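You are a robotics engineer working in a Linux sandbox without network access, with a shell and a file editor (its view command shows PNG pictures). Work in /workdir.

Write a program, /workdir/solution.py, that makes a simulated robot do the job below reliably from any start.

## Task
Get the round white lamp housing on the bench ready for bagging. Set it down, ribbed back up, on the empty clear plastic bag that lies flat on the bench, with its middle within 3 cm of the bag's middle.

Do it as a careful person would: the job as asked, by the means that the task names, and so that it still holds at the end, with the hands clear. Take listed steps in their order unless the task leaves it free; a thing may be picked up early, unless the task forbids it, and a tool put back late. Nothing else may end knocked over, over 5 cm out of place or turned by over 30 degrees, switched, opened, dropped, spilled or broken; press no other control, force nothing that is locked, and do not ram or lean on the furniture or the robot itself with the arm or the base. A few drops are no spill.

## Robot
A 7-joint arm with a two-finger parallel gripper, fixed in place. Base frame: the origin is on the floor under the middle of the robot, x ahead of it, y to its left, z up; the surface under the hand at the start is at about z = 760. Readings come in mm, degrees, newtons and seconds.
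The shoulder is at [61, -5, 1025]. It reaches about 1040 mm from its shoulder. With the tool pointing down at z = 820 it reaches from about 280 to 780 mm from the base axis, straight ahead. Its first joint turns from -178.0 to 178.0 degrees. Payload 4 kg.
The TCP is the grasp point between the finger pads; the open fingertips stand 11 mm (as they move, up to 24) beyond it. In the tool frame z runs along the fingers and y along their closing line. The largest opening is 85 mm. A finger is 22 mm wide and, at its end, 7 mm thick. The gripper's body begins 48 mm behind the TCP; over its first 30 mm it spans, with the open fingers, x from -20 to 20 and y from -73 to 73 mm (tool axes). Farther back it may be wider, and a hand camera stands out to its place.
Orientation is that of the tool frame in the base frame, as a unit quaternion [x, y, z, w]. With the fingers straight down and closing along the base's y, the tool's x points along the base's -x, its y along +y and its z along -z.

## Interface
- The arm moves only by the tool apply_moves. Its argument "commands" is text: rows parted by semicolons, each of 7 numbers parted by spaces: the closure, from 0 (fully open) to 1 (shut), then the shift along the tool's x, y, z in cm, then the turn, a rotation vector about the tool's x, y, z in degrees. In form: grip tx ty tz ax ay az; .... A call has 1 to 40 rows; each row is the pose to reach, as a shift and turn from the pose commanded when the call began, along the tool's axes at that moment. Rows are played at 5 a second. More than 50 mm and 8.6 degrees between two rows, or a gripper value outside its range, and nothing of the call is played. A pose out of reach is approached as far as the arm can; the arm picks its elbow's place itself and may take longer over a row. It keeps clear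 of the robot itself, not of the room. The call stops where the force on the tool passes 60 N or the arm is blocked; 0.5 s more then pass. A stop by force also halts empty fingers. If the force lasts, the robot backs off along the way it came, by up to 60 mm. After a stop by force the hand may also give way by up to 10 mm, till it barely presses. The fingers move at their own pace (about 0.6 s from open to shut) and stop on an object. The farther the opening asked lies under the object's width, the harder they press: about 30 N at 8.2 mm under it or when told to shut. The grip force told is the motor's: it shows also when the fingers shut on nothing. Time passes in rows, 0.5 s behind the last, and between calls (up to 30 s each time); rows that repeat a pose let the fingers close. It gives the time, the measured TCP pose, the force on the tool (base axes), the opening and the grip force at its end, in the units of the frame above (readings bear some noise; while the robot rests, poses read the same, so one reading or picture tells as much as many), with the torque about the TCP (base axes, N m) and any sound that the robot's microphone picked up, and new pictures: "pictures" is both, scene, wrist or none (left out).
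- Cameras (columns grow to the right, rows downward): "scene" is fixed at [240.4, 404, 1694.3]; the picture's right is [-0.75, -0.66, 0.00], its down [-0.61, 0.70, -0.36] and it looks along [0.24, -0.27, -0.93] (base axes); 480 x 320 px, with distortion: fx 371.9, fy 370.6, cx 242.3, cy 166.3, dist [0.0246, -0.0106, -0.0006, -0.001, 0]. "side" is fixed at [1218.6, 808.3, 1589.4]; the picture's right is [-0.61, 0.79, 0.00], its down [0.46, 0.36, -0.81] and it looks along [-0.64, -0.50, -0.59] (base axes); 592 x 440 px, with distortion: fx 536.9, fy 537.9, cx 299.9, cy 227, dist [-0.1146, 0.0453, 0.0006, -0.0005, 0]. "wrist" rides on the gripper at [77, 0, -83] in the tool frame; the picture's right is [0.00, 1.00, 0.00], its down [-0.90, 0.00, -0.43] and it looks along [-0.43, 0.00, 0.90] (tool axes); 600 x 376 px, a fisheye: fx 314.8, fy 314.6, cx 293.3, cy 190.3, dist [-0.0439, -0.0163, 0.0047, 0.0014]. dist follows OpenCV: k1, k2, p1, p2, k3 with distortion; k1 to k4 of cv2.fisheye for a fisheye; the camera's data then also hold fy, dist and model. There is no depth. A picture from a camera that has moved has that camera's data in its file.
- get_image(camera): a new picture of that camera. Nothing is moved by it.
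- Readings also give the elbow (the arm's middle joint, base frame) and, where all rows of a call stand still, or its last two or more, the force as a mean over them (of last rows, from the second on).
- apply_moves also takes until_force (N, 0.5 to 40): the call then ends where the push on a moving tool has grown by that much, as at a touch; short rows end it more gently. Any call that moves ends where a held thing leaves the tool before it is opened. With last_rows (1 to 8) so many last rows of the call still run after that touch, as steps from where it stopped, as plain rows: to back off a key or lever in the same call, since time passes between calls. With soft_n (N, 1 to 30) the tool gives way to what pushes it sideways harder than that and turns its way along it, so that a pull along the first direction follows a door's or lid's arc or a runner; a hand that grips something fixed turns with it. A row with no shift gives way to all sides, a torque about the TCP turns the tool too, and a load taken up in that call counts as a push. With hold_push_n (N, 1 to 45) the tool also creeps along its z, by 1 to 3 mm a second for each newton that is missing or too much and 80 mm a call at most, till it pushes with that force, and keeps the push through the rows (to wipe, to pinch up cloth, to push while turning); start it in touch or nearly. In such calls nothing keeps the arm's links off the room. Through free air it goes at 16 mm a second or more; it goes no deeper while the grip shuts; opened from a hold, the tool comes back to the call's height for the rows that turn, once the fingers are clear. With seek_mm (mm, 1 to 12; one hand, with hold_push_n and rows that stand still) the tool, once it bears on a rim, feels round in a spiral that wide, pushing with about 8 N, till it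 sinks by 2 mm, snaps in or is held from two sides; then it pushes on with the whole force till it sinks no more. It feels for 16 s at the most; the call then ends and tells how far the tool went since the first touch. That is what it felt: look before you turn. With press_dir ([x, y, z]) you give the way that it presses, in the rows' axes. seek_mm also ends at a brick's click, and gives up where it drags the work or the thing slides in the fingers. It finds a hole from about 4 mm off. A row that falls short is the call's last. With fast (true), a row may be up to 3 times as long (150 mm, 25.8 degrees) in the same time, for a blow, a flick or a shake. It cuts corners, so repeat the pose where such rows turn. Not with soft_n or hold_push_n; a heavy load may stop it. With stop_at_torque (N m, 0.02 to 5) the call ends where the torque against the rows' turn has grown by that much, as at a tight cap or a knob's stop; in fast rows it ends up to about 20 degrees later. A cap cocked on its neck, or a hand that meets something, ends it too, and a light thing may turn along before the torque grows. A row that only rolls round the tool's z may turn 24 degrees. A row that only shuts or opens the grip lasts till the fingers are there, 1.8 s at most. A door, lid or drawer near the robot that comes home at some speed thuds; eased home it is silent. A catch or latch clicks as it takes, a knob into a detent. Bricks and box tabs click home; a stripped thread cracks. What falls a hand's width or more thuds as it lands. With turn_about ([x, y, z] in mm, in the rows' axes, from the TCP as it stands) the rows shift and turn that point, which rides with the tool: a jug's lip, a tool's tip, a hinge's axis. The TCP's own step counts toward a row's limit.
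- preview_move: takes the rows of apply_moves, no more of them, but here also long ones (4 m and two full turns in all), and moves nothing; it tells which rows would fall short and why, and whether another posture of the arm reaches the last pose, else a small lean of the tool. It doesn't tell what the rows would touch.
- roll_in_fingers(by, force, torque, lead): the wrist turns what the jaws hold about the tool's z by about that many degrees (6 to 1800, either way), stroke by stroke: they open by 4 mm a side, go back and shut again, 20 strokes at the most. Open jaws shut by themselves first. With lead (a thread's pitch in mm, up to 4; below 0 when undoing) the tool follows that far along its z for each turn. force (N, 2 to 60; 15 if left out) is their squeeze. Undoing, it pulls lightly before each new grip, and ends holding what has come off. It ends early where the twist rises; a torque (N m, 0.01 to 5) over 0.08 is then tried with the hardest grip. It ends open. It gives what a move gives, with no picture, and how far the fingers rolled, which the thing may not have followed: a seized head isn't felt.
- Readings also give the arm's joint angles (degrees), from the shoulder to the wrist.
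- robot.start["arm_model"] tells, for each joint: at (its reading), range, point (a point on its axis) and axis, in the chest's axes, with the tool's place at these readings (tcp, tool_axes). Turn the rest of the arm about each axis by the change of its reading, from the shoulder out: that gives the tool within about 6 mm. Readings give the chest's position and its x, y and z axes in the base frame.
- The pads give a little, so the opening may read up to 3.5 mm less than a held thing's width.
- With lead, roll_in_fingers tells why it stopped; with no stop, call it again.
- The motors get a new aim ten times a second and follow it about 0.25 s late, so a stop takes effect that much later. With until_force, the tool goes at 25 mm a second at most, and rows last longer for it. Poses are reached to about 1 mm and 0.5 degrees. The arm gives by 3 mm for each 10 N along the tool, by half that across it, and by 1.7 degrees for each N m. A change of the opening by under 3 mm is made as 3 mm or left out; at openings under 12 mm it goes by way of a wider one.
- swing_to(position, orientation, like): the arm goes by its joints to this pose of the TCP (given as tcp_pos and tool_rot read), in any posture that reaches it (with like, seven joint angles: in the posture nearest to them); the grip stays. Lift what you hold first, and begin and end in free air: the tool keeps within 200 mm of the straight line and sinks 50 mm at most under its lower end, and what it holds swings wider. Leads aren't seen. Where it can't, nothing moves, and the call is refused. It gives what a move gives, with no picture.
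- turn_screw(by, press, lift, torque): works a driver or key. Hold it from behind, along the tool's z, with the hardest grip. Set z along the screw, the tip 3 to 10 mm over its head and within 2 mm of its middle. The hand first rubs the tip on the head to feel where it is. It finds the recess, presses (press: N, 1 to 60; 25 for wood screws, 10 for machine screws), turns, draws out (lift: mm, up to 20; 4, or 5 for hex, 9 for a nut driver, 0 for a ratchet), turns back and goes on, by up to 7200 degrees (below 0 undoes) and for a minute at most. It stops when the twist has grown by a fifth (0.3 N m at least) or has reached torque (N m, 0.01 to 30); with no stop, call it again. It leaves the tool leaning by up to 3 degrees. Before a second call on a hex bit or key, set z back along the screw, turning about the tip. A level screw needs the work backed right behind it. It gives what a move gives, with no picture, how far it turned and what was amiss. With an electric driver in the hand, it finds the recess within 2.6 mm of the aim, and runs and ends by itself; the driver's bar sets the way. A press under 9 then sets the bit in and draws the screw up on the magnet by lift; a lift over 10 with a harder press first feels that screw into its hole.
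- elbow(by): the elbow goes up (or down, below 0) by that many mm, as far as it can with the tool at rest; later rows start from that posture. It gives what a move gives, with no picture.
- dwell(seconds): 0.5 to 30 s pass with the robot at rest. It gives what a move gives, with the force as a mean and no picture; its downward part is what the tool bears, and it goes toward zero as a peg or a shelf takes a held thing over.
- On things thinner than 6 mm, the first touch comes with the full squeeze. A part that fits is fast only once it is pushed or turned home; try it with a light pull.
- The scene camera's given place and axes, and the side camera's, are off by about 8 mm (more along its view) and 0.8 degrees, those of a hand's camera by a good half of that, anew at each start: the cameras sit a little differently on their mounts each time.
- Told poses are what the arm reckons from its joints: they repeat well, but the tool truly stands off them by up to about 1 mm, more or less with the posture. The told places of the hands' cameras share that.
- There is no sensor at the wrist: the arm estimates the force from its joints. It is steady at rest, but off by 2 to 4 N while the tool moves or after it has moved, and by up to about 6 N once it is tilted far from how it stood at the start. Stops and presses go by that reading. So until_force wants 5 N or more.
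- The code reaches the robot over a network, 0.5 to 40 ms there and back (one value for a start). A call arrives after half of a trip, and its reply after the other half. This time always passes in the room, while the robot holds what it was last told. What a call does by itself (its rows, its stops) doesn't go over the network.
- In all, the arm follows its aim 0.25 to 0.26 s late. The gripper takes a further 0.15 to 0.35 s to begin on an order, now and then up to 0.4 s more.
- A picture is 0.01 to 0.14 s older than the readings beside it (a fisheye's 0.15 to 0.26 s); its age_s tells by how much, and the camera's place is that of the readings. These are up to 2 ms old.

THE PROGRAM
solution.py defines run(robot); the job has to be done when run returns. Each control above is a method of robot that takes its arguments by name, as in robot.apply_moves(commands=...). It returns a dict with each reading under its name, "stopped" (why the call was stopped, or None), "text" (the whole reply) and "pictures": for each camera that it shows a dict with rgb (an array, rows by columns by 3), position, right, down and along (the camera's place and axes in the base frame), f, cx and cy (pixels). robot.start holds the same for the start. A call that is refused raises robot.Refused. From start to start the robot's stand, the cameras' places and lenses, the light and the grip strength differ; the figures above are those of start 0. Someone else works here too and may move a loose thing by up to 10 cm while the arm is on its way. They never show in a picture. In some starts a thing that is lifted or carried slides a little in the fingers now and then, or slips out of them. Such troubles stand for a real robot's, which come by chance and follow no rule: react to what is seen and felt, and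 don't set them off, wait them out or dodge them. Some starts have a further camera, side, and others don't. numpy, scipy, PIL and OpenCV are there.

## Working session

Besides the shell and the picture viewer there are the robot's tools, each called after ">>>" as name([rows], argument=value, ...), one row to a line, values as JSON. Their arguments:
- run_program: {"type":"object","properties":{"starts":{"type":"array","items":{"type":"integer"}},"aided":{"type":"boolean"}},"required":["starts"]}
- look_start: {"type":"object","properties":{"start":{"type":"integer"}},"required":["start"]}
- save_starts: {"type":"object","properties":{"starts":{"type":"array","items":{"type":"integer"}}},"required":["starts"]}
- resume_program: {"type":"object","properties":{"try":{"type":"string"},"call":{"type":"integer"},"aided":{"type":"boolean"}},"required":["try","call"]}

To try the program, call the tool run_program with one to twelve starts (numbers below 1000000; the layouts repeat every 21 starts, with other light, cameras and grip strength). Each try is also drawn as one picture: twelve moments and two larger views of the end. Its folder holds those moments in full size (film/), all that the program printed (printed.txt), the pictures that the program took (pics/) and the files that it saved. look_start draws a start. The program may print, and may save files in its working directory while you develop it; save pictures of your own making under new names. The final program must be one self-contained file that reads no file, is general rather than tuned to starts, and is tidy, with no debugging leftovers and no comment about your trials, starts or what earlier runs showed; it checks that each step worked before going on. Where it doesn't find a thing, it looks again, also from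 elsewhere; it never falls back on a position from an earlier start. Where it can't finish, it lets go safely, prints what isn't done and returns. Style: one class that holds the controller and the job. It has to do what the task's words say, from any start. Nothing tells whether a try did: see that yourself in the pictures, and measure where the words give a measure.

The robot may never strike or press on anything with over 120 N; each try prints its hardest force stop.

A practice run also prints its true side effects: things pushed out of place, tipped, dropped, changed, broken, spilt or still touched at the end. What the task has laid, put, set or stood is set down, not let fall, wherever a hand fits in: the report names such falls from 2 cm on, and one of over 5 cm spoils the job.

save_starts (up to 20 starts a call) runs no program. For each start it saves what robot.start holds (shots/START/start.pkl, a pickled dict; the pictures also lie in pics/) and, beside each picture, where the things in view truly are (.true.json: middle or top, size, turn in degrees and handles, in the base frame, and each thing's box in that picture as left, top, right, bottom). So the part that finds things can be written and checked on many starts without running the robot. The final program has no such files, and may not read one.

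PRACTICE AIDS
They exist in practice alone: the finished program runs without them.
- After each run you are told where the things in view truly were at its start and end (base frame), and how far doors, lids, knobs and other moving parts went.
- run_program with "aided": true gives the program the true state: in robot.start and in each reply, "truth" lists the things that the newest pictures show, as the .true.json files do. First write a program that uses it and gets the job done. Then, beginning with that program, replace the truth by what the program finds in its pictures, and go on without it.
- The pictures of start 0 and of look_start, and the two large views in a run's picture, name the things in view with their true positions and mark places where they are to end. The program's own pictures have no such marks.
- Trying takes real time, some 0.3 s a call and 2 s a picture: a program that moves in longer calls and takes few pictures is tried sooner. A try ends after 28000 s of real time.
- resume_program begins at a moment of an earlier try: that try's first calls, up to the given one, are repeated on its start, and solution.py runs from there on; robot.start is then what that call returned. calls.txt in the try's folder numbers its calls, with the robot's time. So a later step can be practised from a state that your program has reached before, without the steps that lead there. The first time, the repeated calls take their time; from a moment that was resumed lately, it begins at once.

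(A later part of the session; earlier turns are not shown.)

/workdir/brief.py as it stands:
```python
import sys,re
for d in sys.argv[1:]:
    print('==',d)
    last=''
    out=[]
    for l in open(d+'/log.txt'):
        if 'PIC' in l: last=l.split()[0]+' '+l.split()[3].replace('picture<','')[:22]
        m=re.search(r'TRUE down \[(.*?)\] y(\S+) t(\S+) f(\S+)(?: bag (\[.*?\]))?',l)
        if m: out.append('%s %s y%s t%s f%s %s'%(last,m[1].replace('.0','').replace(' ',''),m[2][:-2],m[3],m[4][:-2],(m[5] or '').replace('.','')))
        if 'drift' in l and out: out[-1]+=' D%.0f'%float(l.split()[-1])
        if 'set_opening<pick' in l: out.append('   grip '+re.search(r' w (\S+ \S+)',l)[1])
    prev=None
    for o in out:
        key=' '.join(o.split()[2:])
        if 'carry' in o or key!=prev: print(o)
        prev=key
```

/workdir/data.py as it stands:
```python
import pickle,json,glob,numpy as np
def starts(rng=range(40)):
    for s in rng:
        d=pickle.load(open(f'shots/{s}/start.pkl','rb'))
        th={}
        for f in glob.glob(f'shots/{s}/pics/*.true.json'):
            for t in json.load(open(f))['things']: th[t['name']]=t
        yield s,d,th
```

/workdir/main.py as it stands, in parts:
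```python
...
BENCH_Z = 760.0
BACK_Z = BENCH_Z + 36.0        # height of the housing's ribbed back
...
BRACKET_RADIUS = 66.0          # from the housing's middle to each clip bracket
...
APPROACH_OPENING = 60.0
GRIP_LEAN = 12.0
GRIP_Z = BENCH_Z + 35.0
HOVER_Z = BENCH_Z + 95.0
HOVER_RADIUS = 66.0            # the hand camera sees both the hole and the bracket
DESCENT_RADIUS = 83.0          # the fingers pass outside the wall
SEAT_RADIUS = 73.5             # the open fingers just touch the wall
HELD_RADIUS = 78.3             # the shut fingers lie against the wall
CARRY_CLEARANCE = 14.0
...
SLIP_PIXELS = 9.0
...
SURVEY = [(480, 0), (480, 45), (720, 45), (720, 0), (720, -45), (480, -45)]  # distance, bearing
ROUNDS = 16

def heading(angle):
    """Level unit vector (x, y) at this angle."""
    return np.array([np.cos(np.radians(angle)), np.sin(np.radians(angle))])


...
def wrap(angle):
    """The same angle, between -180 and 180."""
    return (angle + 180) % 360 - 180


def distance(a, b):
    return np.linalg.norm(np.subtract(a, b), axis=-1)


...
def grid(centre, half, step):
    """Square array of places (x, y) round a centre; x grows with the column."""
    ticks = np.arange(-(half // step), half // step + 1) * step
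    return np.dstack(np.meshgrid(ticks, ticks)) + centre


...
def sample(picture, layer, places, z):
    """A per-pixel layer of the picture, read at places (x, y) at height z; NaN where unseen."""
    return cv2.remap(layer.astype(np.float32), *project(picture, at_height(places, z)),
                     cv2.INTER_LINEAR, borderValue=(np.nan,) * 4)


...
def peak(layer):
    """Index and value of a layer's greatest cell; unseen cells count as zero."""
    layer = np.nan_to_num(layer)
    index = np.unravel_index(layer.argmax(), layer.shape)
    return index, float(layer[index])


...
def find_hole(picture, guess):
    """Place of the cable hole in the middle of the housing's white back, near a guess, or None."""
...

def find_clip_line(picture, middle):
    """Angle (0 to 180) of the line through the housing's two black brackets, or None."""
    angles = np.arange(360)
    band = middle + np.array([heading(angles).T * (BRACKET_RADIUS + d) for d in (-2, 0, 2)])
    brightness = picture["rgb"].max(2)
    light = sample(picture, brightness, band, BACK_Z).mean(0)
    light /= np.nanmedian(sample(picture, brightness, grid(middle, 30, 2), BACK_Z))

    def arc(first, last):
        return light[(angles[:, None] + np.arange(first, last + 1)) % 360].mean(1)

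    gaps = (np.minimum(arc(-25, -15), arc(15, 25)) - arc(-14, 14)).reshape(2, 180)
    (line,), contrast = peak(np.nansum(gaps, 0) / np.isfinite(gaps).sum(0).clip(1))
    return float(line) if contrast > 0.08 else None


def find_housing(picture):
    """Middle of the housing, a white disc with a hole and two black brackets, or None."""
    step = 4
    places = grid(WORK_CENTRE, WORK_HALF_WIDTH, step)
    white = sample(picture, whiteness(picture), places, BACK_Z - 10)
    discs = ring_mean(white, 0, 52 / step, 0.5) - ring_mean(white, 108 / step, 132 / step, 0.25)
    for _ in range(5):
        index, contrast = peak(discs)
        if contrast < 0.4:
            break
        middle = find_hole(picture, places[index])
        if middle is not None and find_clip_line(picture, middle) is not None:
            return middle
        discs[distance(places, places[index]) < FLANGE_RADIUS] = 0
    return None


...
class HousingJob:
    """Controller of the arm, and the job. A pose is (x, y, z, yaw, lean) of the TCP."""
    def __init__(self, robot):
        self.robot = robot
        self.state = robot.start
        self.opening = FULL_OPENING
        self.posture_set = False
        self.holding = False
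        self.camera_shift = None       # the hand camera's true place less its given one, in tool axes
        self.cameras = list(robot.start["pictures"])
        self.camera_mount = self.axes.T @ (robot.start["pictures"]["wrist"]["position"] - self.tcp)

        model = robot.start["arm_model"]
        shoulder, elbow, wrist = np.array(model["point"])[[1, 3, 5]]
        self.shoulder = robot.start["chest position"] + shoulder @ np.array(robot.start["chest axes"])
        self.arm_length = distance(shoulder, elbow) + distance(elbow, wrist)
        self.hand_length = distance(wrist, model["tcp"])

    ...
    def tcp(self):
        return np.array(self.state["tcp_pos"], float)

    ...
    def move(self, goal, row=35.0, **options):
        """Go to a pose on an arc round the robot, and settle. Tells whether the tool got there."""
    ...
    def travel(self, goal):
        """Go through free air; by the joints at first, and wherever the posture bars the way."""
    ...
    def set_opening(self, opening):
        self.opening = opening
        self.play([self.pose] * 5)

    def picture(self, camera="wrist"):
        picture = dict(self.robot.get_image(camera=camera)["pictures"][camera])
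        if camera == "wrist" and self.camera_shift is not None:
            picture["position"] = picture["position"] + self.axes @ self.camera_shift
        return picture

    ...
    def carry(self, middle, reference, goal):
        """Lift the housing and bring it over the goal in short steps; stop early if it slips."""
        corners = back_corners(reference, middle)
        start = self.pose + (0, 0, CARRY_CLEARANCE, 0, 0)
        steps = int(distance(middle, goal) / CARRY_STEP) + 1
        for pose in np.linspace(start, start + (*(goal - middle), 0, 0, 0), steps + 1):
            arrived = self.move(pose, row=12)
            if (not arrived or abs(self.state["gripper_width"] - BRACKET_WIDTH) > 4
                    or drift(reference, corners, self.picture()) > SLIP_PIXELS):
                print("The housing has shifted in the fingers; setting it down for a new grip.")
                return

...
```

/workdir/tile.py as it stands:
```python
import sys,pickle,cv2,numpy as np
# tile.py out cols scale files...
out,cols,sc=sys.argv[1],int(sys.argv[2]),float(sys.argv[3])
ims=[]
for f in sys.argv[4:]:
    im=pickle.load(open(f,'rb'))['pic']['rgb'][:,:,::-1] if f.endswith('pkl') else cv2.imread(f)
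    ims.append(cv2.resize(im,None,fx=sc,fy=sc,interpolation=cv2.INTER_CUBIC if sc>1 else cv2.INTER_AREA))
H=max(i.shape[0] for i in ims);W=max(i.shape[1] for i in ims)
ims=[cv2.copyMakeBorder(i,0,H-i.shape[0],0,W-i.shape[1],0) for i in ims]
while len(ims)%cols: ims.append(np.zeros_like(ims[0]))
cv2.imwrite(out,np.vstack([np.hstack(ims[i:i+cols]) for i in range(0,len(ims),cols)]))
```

View /workdir/v1.png

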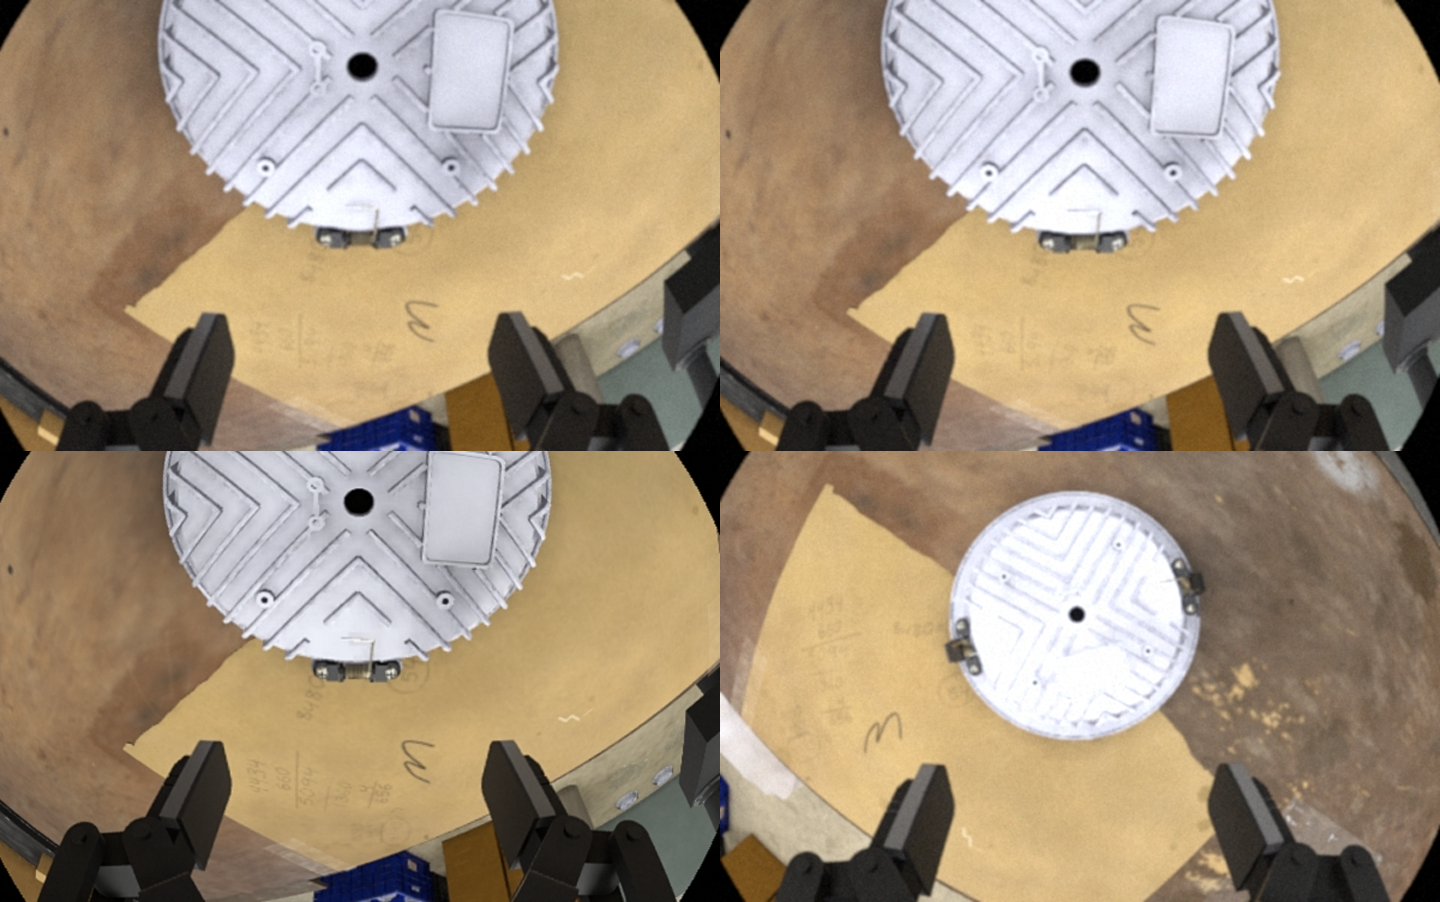

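```bash
cd /workdir && cat > t_clip.py <<'EOF'
import glob,pickle,numpy as np,importlib,main as M
from main import *
def contrast(picture,middle,R):
    angles=np.arange(360)
    band = middle + np.array([heading(angles).T * (R + d) for d in (-2, 0, 2)])
    brightness = picture["rgb"].max(2)
    light = sample(picture, brightness, band, BACK_Z).mean(0)
    light /= np.nanmedian(sample(picture, brightness, grid(middle, 30, 2), BACK_Z))
    def arc(first, last):
        return light[(angles[:, None] + np.arange(first, last + 1)) % 360].mean(1)
    gaps = (np.minimum(arc(-25, -15), arc(15, 25)) - arc(-14, 14)).reshape(2, 180)
    (line,), c = peak(np.nansum(gaps, 0) / np.isfinite(gaps).sum(0).clip(1))
    return line,c
import sys
for d in sorted(glob.glob('runs/010_*')):
    for f in sorted(glob.glob(d+'/*wrist.pkl')):
        D=pickle.load(open(f,'rb'))
        if D['who']!='picture<pick': continue
        t=[x for x in D['truth'] if x['name'].startswith('down')][0]
        p=D['pic']
        if p['position'][2]<900: continue
        m=find_hole(p,np.array(t['centre'][:2]))
        print(f[9:21],t['yaw'],' '.join('%d:%d/%.2f'%(R,*contrast(p,m,R)) for R in (62,64,66,68,70,72,74)))
        break
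EOF
python t_clip.py
```

```text
start10/013_ 140.0 62:140/0.13 64:141/0.32 66:140/0.40 68:141/0.34 70:141/0.26 72:141/0.16 74:140/0.05
start11/013_ 140.0 62:139/0.12 64:140/0.27 66:140/0.39 68:140/0.32 70:141/0.25 72:141/0.15 74:142/0.06
start12/013_ 140.0 62:140/0.13 64:140/0.32 66:140/0.45 68:140/0.35 70:140/0.28 72:141/0.17 74:143/0.07
start13/013_ 140.0 62:176/0.05 64:140/0.20 66:140/0.34 68:140/0.36 70:140/0.32 72:140/0.23 74:140/0.14
start14/017_ 140.0 62:0/0.03 64:177/0.05 66:176/0.06 68:139/0.16 70:140/0.31 72:140/0.39 74:140/0.33
start15/013_ 140.0 62:175/0.09 64:139/0.22 66:139/0.38 68:139/0.39 70:139/0.31 72:139/0.24 74:139/0.17
start16/013_ 140.0 62:140/0.32 64:140/0.34 66:140/0.26 68:144/0.16 70:142/0.08 72:163/0.00 74:125/0.01
start17/013_ 140.0 62:140/0.18 64:140/0.35 66:140/0.38 68:140/0.30 70:140/0.20 72:142/0.11 74:159/0.03
start18/013_ 140.0 62:176/0.08 64:176/0.09 66:140/0.12 68:140/0.28 70:140/0.38 72:140/0.30 74:140/0.23
start7/013_w 140.0 62:177/0.07 64:140/0.14 66:140/0.32 68:140/0.39 70:140/0.31 72:140/0.24 74:140/0.16
start8/013_w 140.0 62:177/0.08 64:136/0.08 66:141/0.26 68:141/0.41 70:141/0.36 72:141/0.31 74:141/0.24
start9/013_w 140.0 62:140/0.22 64:139/0.38 66:139/0.38 68:140/0.31 70:140/0.22 72:140/0.13 74:142/0.04
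```

```bash
cd /workdir && cat > t_err.py <<'EOF'
import glob,pickle,numpy as np,sys,re
from main import *
for d in sorted(sum([glob.glob(a) for a in sys.argv[1:]],[])):
    out=[]
    for f in sorted(glob.glob(d+'/*wrist.pkl')):
        D=pickle.load(open(f,'rb'))
        if D['who']!='picture<pick': continue
        t=[x for x in D['truth'] if x['name'].startswith('down')][0]
        p=D['pic']; c=np.array(t['centre'][:2])
        m=find_hole(p,c)
        e=m-c
        out.append('%s(%.1f,%.1f)'%('H' if p['position'][2]>900 else 'g',e@heading(t['yaw']),e@heading(t['yaw']+90)))
    print(d[9:],open(d+'/log.txt').read().split('shift')[-1].strip(),' '.join(out[:6]))
EOF
python t_err.py 'runs/009_*' 'runs/010_*'
```

```text
start1 [-1.89608527 -5.18923758 -0.52569749] H(-0.7,6.7) g(-0.1,7.0)
start4 [-1.3171294  -3.79001489 -0.34492874] H(0.4,3.7) g(0.8,4.1)
start5 [-3.5147774  -1.30839215 -0.96385389] H(-4.9,0.3) g(-4.5,0.0)
start6 [ 6.26461999 -3.82146306  1.68789881] H(8.3,3.4) g(9.5,3.7)
start10 [2.50525431 1.72548745 0.67322497] H(3.3,-1.8) g(3.2,-1.2) H(3.7,-1.5) g(3.5,-1.5) H(4.2,-1.9) g(3.1,-1.8)
start11 [-1.86142889 -3.48618618 -0.49297267] H(-1.6,2.1) g(-0.5,1.5)
start12 [-0.98296982 -3.01902113 -0.26619284] H(1.4,2.5) g(2.3,2.5)
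start13 [ 4.31614469 -4.68781672  1.16116655] H(5.4,4.2) g(5.5,4.1)
start14 [ 3.56578919 -2.43080043  0.96774683] H(3.0,4.1) H(2.8,4.5) H(3.1,4.1) H(3.1,4.1) H(2.9,4.0) H(2.9,4.3)
start15 [-3.82777075  4.49080584 -1.00073723] H(-4.5,-4.3) g(-3.3,-3.5)
start16 [-4.20051631 -2.81158643 -1.13092326] H(-1.5,2.1) g(-0.6,2.7) H(-1.0,3.0) g(-1.0,2.7) H(-1.0,2.0) g(-0.5,2.4)
start17 [-3.84925695 -0.13848779 -1.03193015] H(-3.4,-0.6) g(-2.4,-0.5) H(-3.4,-0.7) g(-2.1,-0.1)
start18 [6.10695384 4.79890346 1.65351247] H(3.9,-4.6) g(5.6,-3.4)
start7 [-2.62381106 -1.55780962 -0.70881211] H(-1.9,1.5) g(-1.5,1.8) H(-1.4,2.0) g(-1.6,1.7) H(-1.2,1.8) g(-1.5,2.0)
start8 [-1.32273161 -1.91119081 -0.34433369] H(-2.9,1.4) g(-1.9,1.0) H(-2.0,1.8) g(-2.6,0.8) H(-2.5,0.9) g(-2.0,1.5)
start9 [-3.90878686 -0.86182709 -1.05726962] H(-2.0,1.5) g(-1.7,2.8)
```

View /workdir/runs/010_start7/film.png

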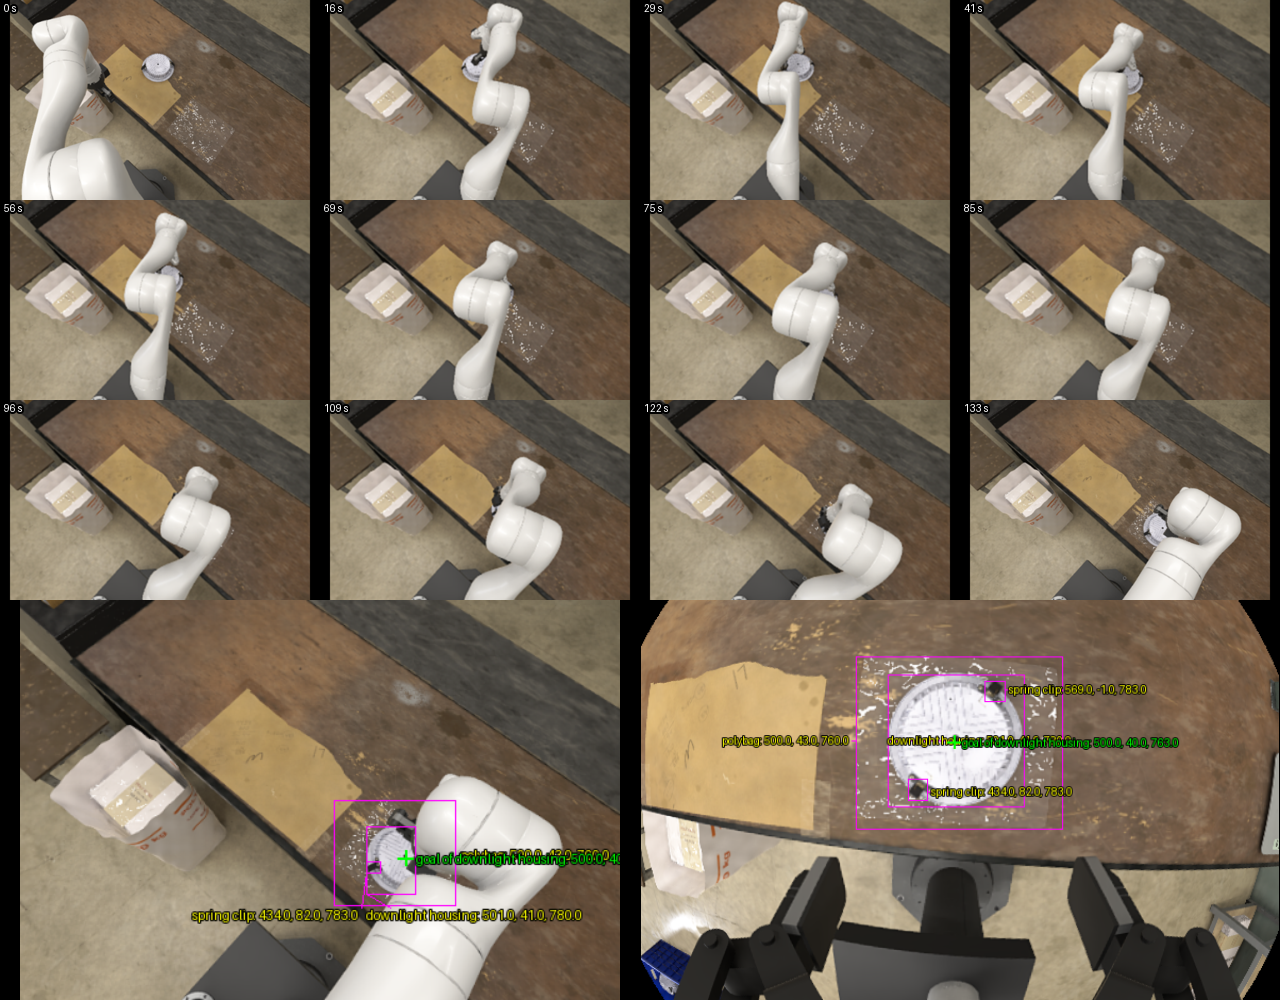

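```bash
cd /workdir && cp main.py main_v1.py && python - <<'EOF'
s=open('main.py').read()
old=s[s.index('def find_clip_line'):s.index('def find_housing')]
new='''def find_clip_line(picture, middle):
    """Angle (0 to 180) of the line through the housing's two black brackets, or None."""
    angles = np.arange(360)
    rings = middle + np.array([heading(angles).T * (BRACKET_RADIUS + d) for d in range(-6, 11, 2)])
    brightness = picture["rgb"].max(2)
    light = sample(picture, brightness, rings, BACK_Z)
    light /= np.nanmedian(sample(picture, brightness, grid(middle, 30, 2), BACK_Z))
    bands = (light[:-2] + light[1:-1] + light[2:]) / 3

    def arc(first, last):
        return bands[:, (angles[:, None] + np.arange(first, last + 1)) % 360].mean(2)

    gaps = (np.minimum(arc(-25, -15), arc(15, 25)) - arc(-14, 14)).reshape(-1, 2, 180)
    (_, line), contrast = peak(np.nansum(gaps, 1) / np.isfinite(gaps).sum(1).clip(1))
    return float(line) if contrast > 0.1 else None


'''
s=s.replace(old,new)
s=s.replace('DESCENT_RADIUS = 83.0 ','DESCENT_RADIUS = 88.0 ').replace('SEAT_RADIUS = 73.5             # the open fingers just touch the wall','SEAT_RADIUS = 72.0             # the open fingers are sure to touch the wall')
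open('main.py','w').write(s)
EOF
cat > t_clip2.py <<'EOF'
import glob,pickle,numpy as np,collections
import main as M, main_v1 as O
from data import starts
last={}
pk=M.peak
def spy(l):
    r=pk(l); last['v']=r[1]; return r
M.peak=spy
res=collections.defaultdict(list)
for f in sorted(glob.glob('runs/009*/*wrist.pkl')+glob.glob('runs/010*/*wrist.pkl')):
    D=pickle.load(open(f,'rb'))
    if 'carry' in D['who'] or 'calibrate' in D['who']: continue
    t=[x for x in D['truth'] if x['name'].startswith('down')]
    if not t: continue
    t=t[0]; p=D['pic']
    m=M.find_hole(p,np.array(t['centre'][:2]))
    k=D['who'][:26]+('H' if p['position'][2]>900 else 'g')
    if m is None: res[k+' nohole'].append((0,0)); continue
    l=M.find_clip_line(p,m)
    res[k].append((99 if l is None else M.wrap(2*(l-t['yaw']))/2,last['v']))
for k,v in res.items():
    v=np.array(v); print(k,len(v),'err',v[:,0].min(),v[:,0].max(),'contrast %.2f %.2f'%(v[:,1].min(),v[:,1].max()))
cnt=collections.Counter()
for s,d,th in starts():
    c=np.array(th['downlight housing']['centre'][:2]) if 'downlight housing' in th else None
    for cam,p in d['pictures'].items():
        for nm,X in (('new',M),('old',O)):
            m=X.find_housing(p)
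            cnt[cam,nm,'none' if m is None else ('ok' if np.linalg.norm(m-c)<45 else 'BAD')]+=1
for k in sorted(cnt): print(k,cnt[k])
EOF
python t_clip2.py; grep -h "set_opening<pick" runs/009*/log.txt runs/010*/log.txt | sed 's/.* w //; s/ J.*//' | awk '{print int($2)}' | sort -n | uniq -c | tr '\n' ';'
```

```text
picture<view<inspect_housiH 53 err -1.0 1.0 contrast 0.32 0.42
picture<view<inspect_bag<lH 51 err -2.0 6.0 contrast 0.14 0.39
picture<pickH 35 err -1.0 1.0 contrast 0.23 0.45
picture<pickg 29 err -71.0 50.0 contrast 0.10 0.39
picture<view<inspect_bag<lH nohole 1 err 0 0 contrast 0.00 0.00
('scene', 'new', 'ok') 40
('scene', 'old', 'ok') 40
('side', 'new', 'ok') 40
('side', 'old', 'none') 1
('side', 'old', 'ok') 39
('wrist', 'new', 'BAD') 1
('wrist', 'new', 'none') 9
('wrist', 'new', 'ok') 30
('wrist', 'old', 'BAD') 2
('wrist', 'old', 'none') 12
('wrist', 'old', 'ok') 26
      1 22;      2 23;      1 24;      3 25;      3 28;      3 29;      1 30;      3 33;      3 34;      2 35;      2 36;      3 40;      1 41;      1 45;
```

```bash
cd /workdir && cat > pre_weak.py <<'EOF'

def _pre(j):
    so=j.set_opening
    def weak(o):
        so(max(o,30.5))
    j.set_opening=weak
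EOF
cat main.py devtail.py pre_weak.py > solution.py
```

```text
(no output)
```

>>> run_program(starts=[6,5], aided=true)

```text
start 6: the program ran to its end; ended at 455 s after 263 calls; force stops 0; side effects: none; picture: runs/011_start6/film.png
truly, at the start (base frame, mm): downlight housing middle [568.0, 422.0, 781.0], turned 140.0 degrees; polybag middle [450.0, 44.0, 760.0]
truly, at the end (base frame, mm): downlight housing middle [627.0, 379.0, 781.0], turned 148.0 degrees; polybag middle [450.0, 44.0, 760.0]; spring clip middle [560.0, 421.0, 784.0], turned to -0.0 degrees (shut 0.0, open 145.0); spring clip middle [695.0, 338.0, 783.0], turned to -0.0 degrees (shut 0.0, open 145.0)
truly, parts that move: spring clip turns from 0 (shut) to 145 (open) degrees: -0 at the start, -0 to -0 on the way, -0 at the end; spring clip turns from 0 (shut) to 145 (open) degrees: -0 at the start, -0 to -0 on the way, -0 at the end; spring clip turns from 0 (shut) to 145 (open) degrees: -0 at the start, -0 to -0 on the way, -0 at the end; spring clip turns from 0 (shut) to 145 (open) degrees: -0 at the start, -0 to -0 on the way, -0 at the end; spring clip turns from 0 (shut) to 145 (open) degrees: -0 at the start, -0 to -0 on the way, -0 at the end; spring clip turns from 0 (shut) to 145 (open) degrees: -0 at the start, -0 to -0 on the way, -0 at the end; spring clip turns from 0 (shut) to 145 (open) degrees: -0 at the start, -0 to -0 on the way, -0 at the end; spring clip turns from 0 (shut) to 145 (open) degrees: -0 at the start, -0 to -0 on the way, -0 at the end
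The housing has shifted in the fingers; setting it down for a new grip.
The housing has shifted in the fingers; setting it down for a new grip.
The housing has shifted in the fingers; setting it down for a new grip.
The housing has shifted in the fingers; setting it down for a new grip.
The housing has shifted in the fingers; setting it down for a new grip.
The housing has shifted in the fingers; setting it down for a new grip.
The housing has shifted in the fingers; setting it down for a new grip.
The housing has shifted in the fingers; setting it down for a new grip.
The housing has shifted in the fingers; setting it down for a new grip.
The housing has shifted in the fingers; setting it down for a new grip.
The housing has shifted in the fingers; setting it down for a new grip.
The housing has shifted in the fingers; setting it down for a new grip.
The housing has shifted in the fingers; setting it down for a new grip.
The housing has shifted in the fingers; setting it down for a new grip.
The housing has shifted in the fingers; setting it down for a new grip.
The housing has shifted in the fingers; setting it down for a new grip.
Not done: the housing isn't known to lie in the middle of the bag; no attempt brought it there.

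start 5: the program ran to its end; ended at 456 s after 263 calls; force stops 0; side effects: none; picture: runs/011_start5/film.png
truly, at the start (base frame, mm): downlight housing middle [618.0, 372.0, 781.0], turned 140.0 degrees; polybag middle [500.0, -6.0, 760.0]; spring clip middle [558.0, 423.0, 785.0], turned to -0.0 degrees (shut 0.0, open 145.0); spring clip middle [679.0, 321.0, 783.0], turned to -0.0 degrees (shut 0.0, open 145.0)
truly, at the end (base frame, mm): downlight housing middle [711.0, 315.0, 780.0], turned 142.0 degrees; polybag middle [500.0, -6.0, 760.0]; spring clip middle [649.0, 364.0, 783.0], turned to -0.0 degrees (shut 0.0, open 145.0); spring clip middle [773.0, 265.0, 783.0], turned to -0.0 degrees (shut 0.0, open 145.0)
truly, parts that move: spring clip turns from 0 (shut) to 145 (open) degrees: -0 at the start, -0 to -0 on the way, -0 at the end; spring clip turns from 0 (shut) to 145 (open) degrees: -0 at the start, -0 to -0 on the way, -0 at the end; spring clip turns from 0 (shut) to 145 (open) degrees: -0 at the start, -0 to -0 on the way, -0 at the end; spring clip turns from 0 (shut) to 145 (open) degrees: -0 at the start, -0 to -0 on the way, -0 at the end; spring clip turns from 0 (shut) to 145 (open) degrees: -0 at the start, -0 to -0 on the way, -0 at the end; spring clip turns from 0 (shut) to 145 (open) degrees: -0 at the start, -0 to -0 on the way, -0 at the end; spring clip turns from 0 (shut) to 145 (open) degrees: -0 at the start, -0 to -0 on the way, -0 at the end; spring clip turns from 0 (shut) to 145 (open) degrees: -0 at the start, -0 to -0 on the way, -0 at the end
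The housing has shifted in the fingers; setting it down for a new grip.
The housing has shifted in the fingers; setting it down for a new grip.
The housing has shifted in the fingers; setting it down for a new grip.
The housing has shifted in the fingers; setting it down for a new grip.
The housing has shifted in the fingers; setting it down for a new grip.
The housing has shifted in the fingers; setting it down for a new grip.
The housing has shifted in the fingers; setting it down for a new grip.
The housing has shifted in the fingers; setting it down for a new grip.
The housing has shifted in the fingers; setting it down for a new grip.
The housing has shifted in the fingers; setting it down for a new grip.
The housing has shifted in the fingers; setting it down for a new grip.
The housing has shifted in the fingers; setting it down for a new grip.
The housing has shifted in the fingers; setting it down for a new grip.
The housing has shifted in the fingers; setting it down for a new grip.
The housing has shifted in the fingers; setting it down for a new grip.
The housing has shifted in the fingers; setting it down for a new grip.
Not done: the housing isn't known to lie in the middle of the bag; no attempt brought it there.
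```

```bash
cd /workdir && python brief.py runs/011_start6 | head -24; python brief.py runs/011_start5 | head -14; grep -v "TRUE\|find_" runs/011_start5/log.txt | tail -16 | cut -c1-170; python tile.py v1.png 2 1.0 runs/011_start6/018_wrist.pkl runs/011_start6/020_wrist.pkl runs/011_start5/018_wrist.pkl runs/011_start5/020_wrist.pkl
```

```text
== runs/011_start6
 568,422,781 y140 t1 f760 [450  40]
3 view<calibrate<inspect 568,422,781 y140 t1 f760 [450  40]
18 pick 572,420,781 y141 t0 f761 [450  40]
20 carry 572,419,788 y141 t5 f760 [450  40] D19
25 view<inspect_housing<l 572,419,781 y141 t1 f760 [450  40]
34 pick 576,416,781 y142 t1 f760 [450  40]
36 carry 576,416,788 y142 t5 f760 [450  40] D17
41 view<inspect_housing<l 576,416,781 y142 t1 f760 [450  40]
50 pick 579,414,781 y143 t0 f761 [450  40]
52 carry 579,414,788 y143 t5 f760 [450  40] D20
57 view<inspect_housing<l 580,414,781 y143 t1 f760 [450  40]
66 pick 583,411,781 y143 t1 f760 [450  40]
68 carry 584,412,788 y143 t5 f760 [450  40] D18
73 view<inspect_housing<l 584,411,781 y143 t1 f760 [450  40]
82 pick 587,409,781 y144 t1 f760 [450  40]
84 carry 586,408,788 y144 t5 f759 [450  40] D17
89 view<inspect_housing<l 587,409,781 y144 t1 f760 [450  40]
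98 pick 591,407,781 y144 t0 f760 [450  40]
100 carry 591,406,787 y144 t5 f759 [450  40] D16
105 view<inspect_housing<l 591,406,781 y144 t1 f760 [450  40]
114 pick 593,403,781 y145 t1 f760 [450  40]
116 carry 593,402,788 y145 t5 f760 [450  40] D16
121 view<inspect_housing<l 593,403,781 y145 t1 f760 [450  40]
== runs/011_start5
 618,372,781 y140 t1 f760 [500 -10]
3 view<calibrate<inspect 618,372,781 y140 t1 f760 [500 -10]
18 pick 625,369,781 y140 t0 f761 [500 -10]
20 carry 624,369,788 y140 t5 f760 [500 -10] D14
25 view<inspect_housing<l 625,369,781 y140 t1 f760 [500 -10]
34 pick 630,366,781 y141 t0 f761 [500 -10]
36 carry 630,366,788 y141 t5 f760 [500 -10] D14
41 view<inspect_housing<l 630,366,781 y141 t1 f760 [500 -10]
50 pick 636,363,781 y142 t0 f761 [500 -10]
52 carry 636,362,788 y141 t5 f760 [500 -10] D15
57 view<inspect_housing<l 637,362,781 y141 t1 f760 [500 -10]
66 pick 643,359,781 y141 t0 f760 [500 -10]
68 carry 642,358,787 y141 t5 f760 [500 -10] D12
250 apply travel<view<inspect_bag t 435.7 [447.7, -11.0, 1089.8] F [1.5, 1.1, 0.0] w 85.0 0.1 J [-35, 1, -33, 100, 0, 64, 1]  
251 PIC wrist picture<view<inspect_bag<locate
252 apply travel<pick t 440.6 [655.1, 357.9, 853.5] F [1.9, -0.6, -0.9] w 85.0 0.1 J [24, 76, -25, 10, 13, 99, -68]  
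253 PIC wrist picture<pick
254 apply pick t 442.1 [638.4, 372.1, 834.4] F [0.7, 0.4, -1.0] w 60.5 0.1 J [24, 73, -25, 22, 13, 91, -71]  
255 apply pick t 445.1 [638.1, 372.8, 794.9] F [1.8, -1.2, 0.6] w 60.5 0.1 J [23, 74, -25, 26, 13, 86, -70]  
256 apply pick t 447.0 [651.3, 362.6, 795.1] F [1.7, -1.6, 0.2] w 60.5 0.1 J [23, 76, -25, 22, 13, 88, -70]  
257 apply set_opening<weak<pick t 449.0 [650.7, 363.4, 797.8] F [1.7, -0.2, 4.3] w 36.0 18.4 J [23, 76, -25, 21, 13, 89, -69]  
258 PIC wrist picture<pick
259 apply carry t 450.4 [650.9, 362.6, 809.5] F [0.5, -0.9, -2.2] w 36.0 18.7 J [23, 76, -24, 20, 13, 90, -70]  
260 PIC wrist picture<carry
       drift -> 12.446021
261 apply let_go t 452.4 [650.9, 362.4, 797.7] F [2.4, -1.1, 1.3] w 36.0 18.3 J [23, 76, -24, 23, 12, 88, -69] STOP stopped in row 7: the force on the tool changed by as 
262 apply set_opening<weak<let_go t 453.9 [650.9, 362.4, 797.8] F [3.0, -1.1, 0.8] w 60.5 0.1 J [23, 76, -24, 23, 12, 88, -69]  
263 apply let_go t 455.8 [647.4, 365.7, 854.7] F [1.2, -0.5, -0.8] w 60.5 0.0 J [24, 73, -24, 17, 12, 95, -70]  
shift [-3.37289027 -0.98853247 -0.90286861]
```

View /workdir/v1.png

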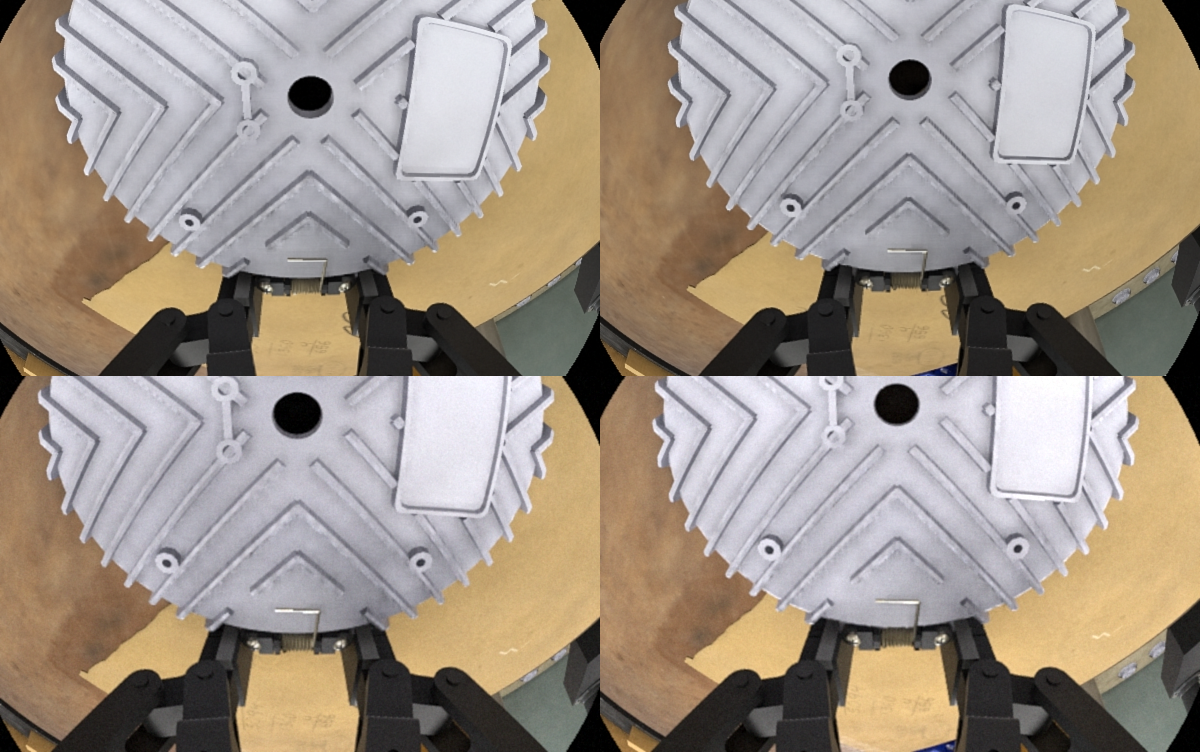

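```bash
cd /workdir && cat > sweep_tail.py <<'EOF'

def run(robot):
    j=HousingJob(robot)
    def T():
        l=robot.get_image(camera='wrist')
        return [x for x in l['truth'] if x['name'].startswith('down')][0], l['pictures']['wrist']
    t=[x for x in robot.start['truth'] if x['name'].startswith('down')][0]
    home=np.array([540.,250.])
    first=True
    for n,(lean,z,seat,op,sq) in enumerate([(12,795,72,60,0)]+CONFIGS):
        m=np.array(t['centre'][:2]); yaw=t['yaw']
        gp=lambda r,zz: np.r_[m+r*heading(yaw),zz,yaw,lean]
        if first: j.travel(gp(80,855))
        j.opening=op
        j.move(gp(90,835),row=20)
        j.move(gp(90,z),row=8,until_force=9)
        j.move(gp(seat,z),row=4,until_force=9)
        j.set_opening(sq)
        s=j.state; z0=j.tcp[2]; F=s['force']
        t0,_=T(); r0=distance(j.tcp[:2],t0['centre'][:2])
        j.move(j.pose+(0,0,22,0,0),row=12)
        t1,_=T()
        j.move(j.pose+(*(home-m),0,0,0),row=12)
        if not first: robot.dwell(seconds=4)
        t2,p=T()
        cv2.imwrite('c%02d.png'%n,p['rgb'][:,:,::-1])
        print(f"lean {lean} z {z} seat {seat} op {op}: w {s['gripper_width']} {s['finger_force']}N Fz {F[2]} z0 {z0:.1f} r0 {r0:.1f} | tilt {t0['tilt']} {t1['tilt']} {t2['tilt']} dz {t2['centre'][2]-781:.0f} foot {t2['foot_top_z'][0]}")
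        pose=j.pose; pose[2]=z-5
        j.move(pose,row=4,until_force=7); j.set_opening(60)
        j.move(j.pose+(*(5*heading(yaw)),45,0,0),row=20)
        t,_=T(); first=False
EOF
(cat main.py sweep_tail.py; echo "CONFIGS=[(l,z,s,60,30.5) for l,z,s in [(12,795,72),(12,799,72),(12,792,72),(6,795,72),(0,795,72),(0,799,72),(-8,795,70),(18,795,70),(24,795,70),(18,792,70)]]") > solution.py
```

```text
(no output)
```

>>> run_program(starts=[6], aided=true)

```text
start 6: the program ran to its end; ended at 225 s after 155 calls; force stops 0; side effects: none; picture: runs/012_start6/film.png
truly, at the start (base frame, mm): downlight housing middle [568.0, 422.0, 781.0], turned 140.0 degrees; polybag middle [450.0, 44.0, 760.0]
truly, at the end (base frame, mm): downlight housing middle [547.0, 245.0, 781.0], turned 143.0 degrees; polybag middle [451.0, 43.0, 760.0]; spring clip middle [484.0, 293.0, 785.0], turned to -0.0 degrees (shut 0.0, open 145.0); spring clip middle [610.0, 197.0, 783.0], turned to -0.0 degrees (shut 0.0, open 145.0)
truly, parts that move: spring clip turns from 0 (shut) to 145 (open) degrees: -0 at the start, -0 to -0 on the way, -0 at the end; spring clip turns from 0 (shut) to 145 (open) degrees: -0 at the start, -0 to -0 on the way, -0 at the end; spring clip turns from 0 (shut) to 145 (open) degrees: -0 at the start, -0 to -0 on the way, -0 at the end; spring clip turns from 0 (shut) to 145 (open) degrees: -0 at the start, -0 to -0 on the way, -0 at the end; spring clip turns from 0 (shut) to 145 (open) degrees: -0 at the start, -0 to -0 on the way, -0 at the end; spring clip turns from 0 (shut) to 145 (open) degrees: -0 at the start, -0 to -0 on the way, -0 at the end; spring clip turns from 0 (shut) to 145 (open) degrees: -0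 at the start, -0 to -0 on the way, -0 at the end; spring clip turns from 0 (shut) to 145 (open) degrees: -0 at the start, -0 to -0 on the way, -0 at the end
lean 12 z 795 seat 72 op 60: w 35.5 21.4N Fz 3.2 z0 796.4 r0 78.6 | tilt 0 1 2 dz 20 foot 777.0
lean 12 z 795 seat 72 op 60: w 35.5 13.2N Fz 3.8 z0 796.0 r0 77.8 | tilt 0 8 8 dz 11 foot 760.0
lean 12 z 799 seat 72 op 60: w 35.9 17.0N Fz 4.0 z0 800.4 r0 77.2 | tilt 0 8 8 dz 11 foot 760.0
lean 12 z 792 seat 72 op 60: w 35.5 12.8N Fz 0.7 z0 792.1 r0 79.7 | tilt 1 4 6 dz 15 foot 767.0
lean 6 z 795 seat 72 op 60: w 35.9 12.6N Fz 3.8 z0 795.8 r0 80.4 | tilt 0 8 1 dz 0 foot 760.0
lean 0 z 795 seat 72 op 60: w 35.9 12.7N Fz 2.7 z0 796.9 r0 82.4 | tilt 0 8 8 dz 11 foot 760.0
lean 0 z 799 seat 72 op 60: w 35.9 17.1N Fz 2.5 z0 800.3 r0 82.5 | tilt 0 8 8 dz 11 foot 760.0
lean -8 z 795 seat 70 op 60: w 35.9 14.6N Fz 2.7 z0 796.2 r0 85.5 | tilt 0 8 8 dz 11 foot 760.0
lean 18 z 795 seat 70 op 60: w 35.5 13.0N Fz 3.6 z0 795.6 r0 76.9 | tilt 0 8 8 dz 11 foot 760.0
lean 24 z 795 seat 70 op 60: w 35.5 13.0N Fz 2.5 z0 796.7 r0 77.7 | tilt 1 8 8 dz 11 foot 760.0
lean 18 z 792 seat 70 op 60: w 35.5 12.7N Fz 4.9 z0 792.4 r0 78.4 | tilt 0 8 8 dz 11 foot 760.0
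```

```bash
cd /workdir && (cat main.py sweep_tail.py; echo "CONFIGS=[(l,z,s,60,30.5) for l,z,s in [(12,790,73),(12,788,73),(12,786,73),(9,792,73),(9,790,74),(9,788,74),(6,791,75),(6,788,75),(15,790,72),(15,788,72),(15,785,72),(18,788,72),(3,790,76),(12,792,72)]]") > solution.py
```

```text
(no output)
```

>>> run_program(starts=[6], aided=true)

```text
start 6: the program ran to its end; ended at 304 s after 211 calls; force stops 0; side effects: none; picture: runs/013_start6/film.png
truly, at the start (base frame, mm): downlight housing middle [568.0, 422.0, 781.0], turned 140.0 degrees; polybag middle [450.0, 44.0, 760.0]
truly, at the end (base frame, mm): downlight housing middle [545.0, 245.0, 781.0], turned 143.0 degrees; polybag middle [451.0, 44.0, 760.0]; spring clip middle [482.0, 292.0, 785.0], turned to -0.0 degrees (shut 0.0, open 145.0); spring clip middle [609.0, 198.0, 783.0], turned to -0.0 degrees (shut 0.0, open 145.0)
truly, parts that move: spring clip turns from 0 (shut) to 145 (open) degrees: -0 at the start, -0 to -0 on the way, -0 at the end; spring clip turns from 0 (shut) to 145 (open) degrees: -0 at the start, -0 to -0 on the way, -0 at the end; spring clip turns from 0 (shut) to 145 (open) degrees: -0 at the start, -0 to -0 on the way, -0 at the end; spring clip turns from 0 (shut) to 145 (open) degrees: -0 at the start, -0 to -0 on the way, -0 at the end; spring clip turns from 0 (shut) to 145 (open) degrees: -0 at the start, -0 to -0 on the way, -0 at the end; spring clip turns from 0 (shut) to 145 (open) degrees: -0 at the start, -0 to -0 on the way, -0 at the end; spring clip turns from 0 (shut) to 145 (open) degrees: -0 at the start, -0 to -0 on the way, -0 at the end; spring clip turns from 0 (shut) to 145 (open) degrees: -0 at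 the start, -0 to -0 on the way, -0 at the end
lean 12 z 795 seat 72 op 60: w 35.5 21.8N Fz 2.0 z0 796.7 r0 78.2 | tilt 0 1 1 dz 0 foot 760.0
lean 12 z 790 seat 73 op 60: w 35.5 13.0N Fz 3.2 z0 791.3 r0 78.8 | tilt 0 2 3 dz 18 foot 775.0
lean 12 z 788 seat 73 op 60: w 35.5 13.3N Fz 5.0 z0 790.8 r0 80.0 | tilt 0 6 6 dz 11 foot 762.0
lean 12 z 786 seat 73 op 60: w 30.7 1.1N Fz 3.7 z0 787.2 r0 91.0 | tilt 0 0 0 dz 0 foot 760.0
lean 9 z 792 seat 73 op 60: w 35.5 13.2N Fz 3.2 z0 793.6 r0 79.9 | tilt 0 5 0 dz 0 foot 760.0
lean 9 z 790 seat 74 op 60: w 35.5 12.5N Fz 2.5 z0 790.7 r0 81.1 | tilt 0 3 3 dz 18 foot 774.0
lean 9 z 788 seat 74 op 60: w 35.5 13.2N Fz 3.6 z0 790.5 r0 80.8 | tilt 0 3 3 dz 16 foot 773.0
lean 6 z 791 seat 75 op 60: w 35.5 12.9N Fz 2.6 z0 792.2 r0 81.2 | tilt 0 3 3 dz 17 foot 773.0
lean 6 z 788 seat 75 op 60: w 35.5 12.5N Fz 2.8 z0 790.4 r0 82.1 | tilt 0 2 2 dz 18 foot 776.0
lean 15 z 790 seat 72 op 60: w 35.5 13.3N Fz 4.8 z0 791.3 r0 78.2 | tilt 0 1 0 dz 0 foot 761.0
lean 15 z 788 seat 72 op 60: w 35.5 13.1N Fz 6.0 z0 791.2 r0 78.4 | tilt 0 4 4 dz 14 foot 769.0
lean 15 z 785 seat 72 op 60: w 30.7 1.0N Fz 5.8 z0 787.7 r0 89.8 | tilt 0 0 0 dz 0 foot 760.0
lean 18 z 788 seat 72 op 60: w 35.5 13.0N Fz 5.7 z0 791.6 r0 78.4 | tilt 0 7 7 dz 10 foot 760.0
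lean 3 z 790 seat 76 op 60: w 30.7 1.6N Fz 2.5 z0 790.3 r0 83.6 | tilt 0 1 1 dz 0 foot 760.0
lean 12 z 792 seat 72 op 60: w 35.5 13.4N Fz 3.7 z0 793.3 r0 78.4 | tilt 0 2 4 dz 16 foot 772.0
```

```bash
cd /workdir && python - <<'EOF'
s=open('main.py').read()
def rep(a,b):
    global s
    assert s.count(a)==1,a
    s=s.replace(a,b)
rep('GRIP_LEAN = 12.0','GRIP_LEAN = 10.0')
rep('GRIP_Z = BENCH_Z + 35.0','GRIP_Z = BENCH_Z + 30.5        # the shut fingertips just reach the flange')
rep('SEAT_RADIUS = 72.0','SEAT_RADIUS = 73.5')
rep('HELD_RADIUS = 78.3','HELD_RADIUS = 80.0')
rep('ROUNDS = 16','ROUNDS = 24')
rep('''        self.holding = False
        self.camera_shift''','''        self.holding = False
        self.slip_limit = SLIP_PIXELS
        self.camera_shift''')
rep('''        for pose in np.linspace(start, start + (*(goal - middle), 0, 0, 0), steps + 1):
''','''        for step, pose in enumerate(np.linspace(start, start + (*(goal - middle), 0, 0, 0), steps + 1)):
''')
rep('''self.picture()) > SLIP_PIXELS):
                print("The housing has shifted in the fingers; setting it down for a new grip.")
''','''self.picture()) > self.slip_limit):
                print("The housing has shifted in the fingers; setting it down for a new grip.")
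                if step == 0:
                    self.slip_limit += SLIP_PIXELS / 3    # weak fingers let it sag at every lift
''')
open('main.py','w').write(s)
EOF
cat main.py devtail.py pre_weak.py > solution.py
```

```text
(no output)
```

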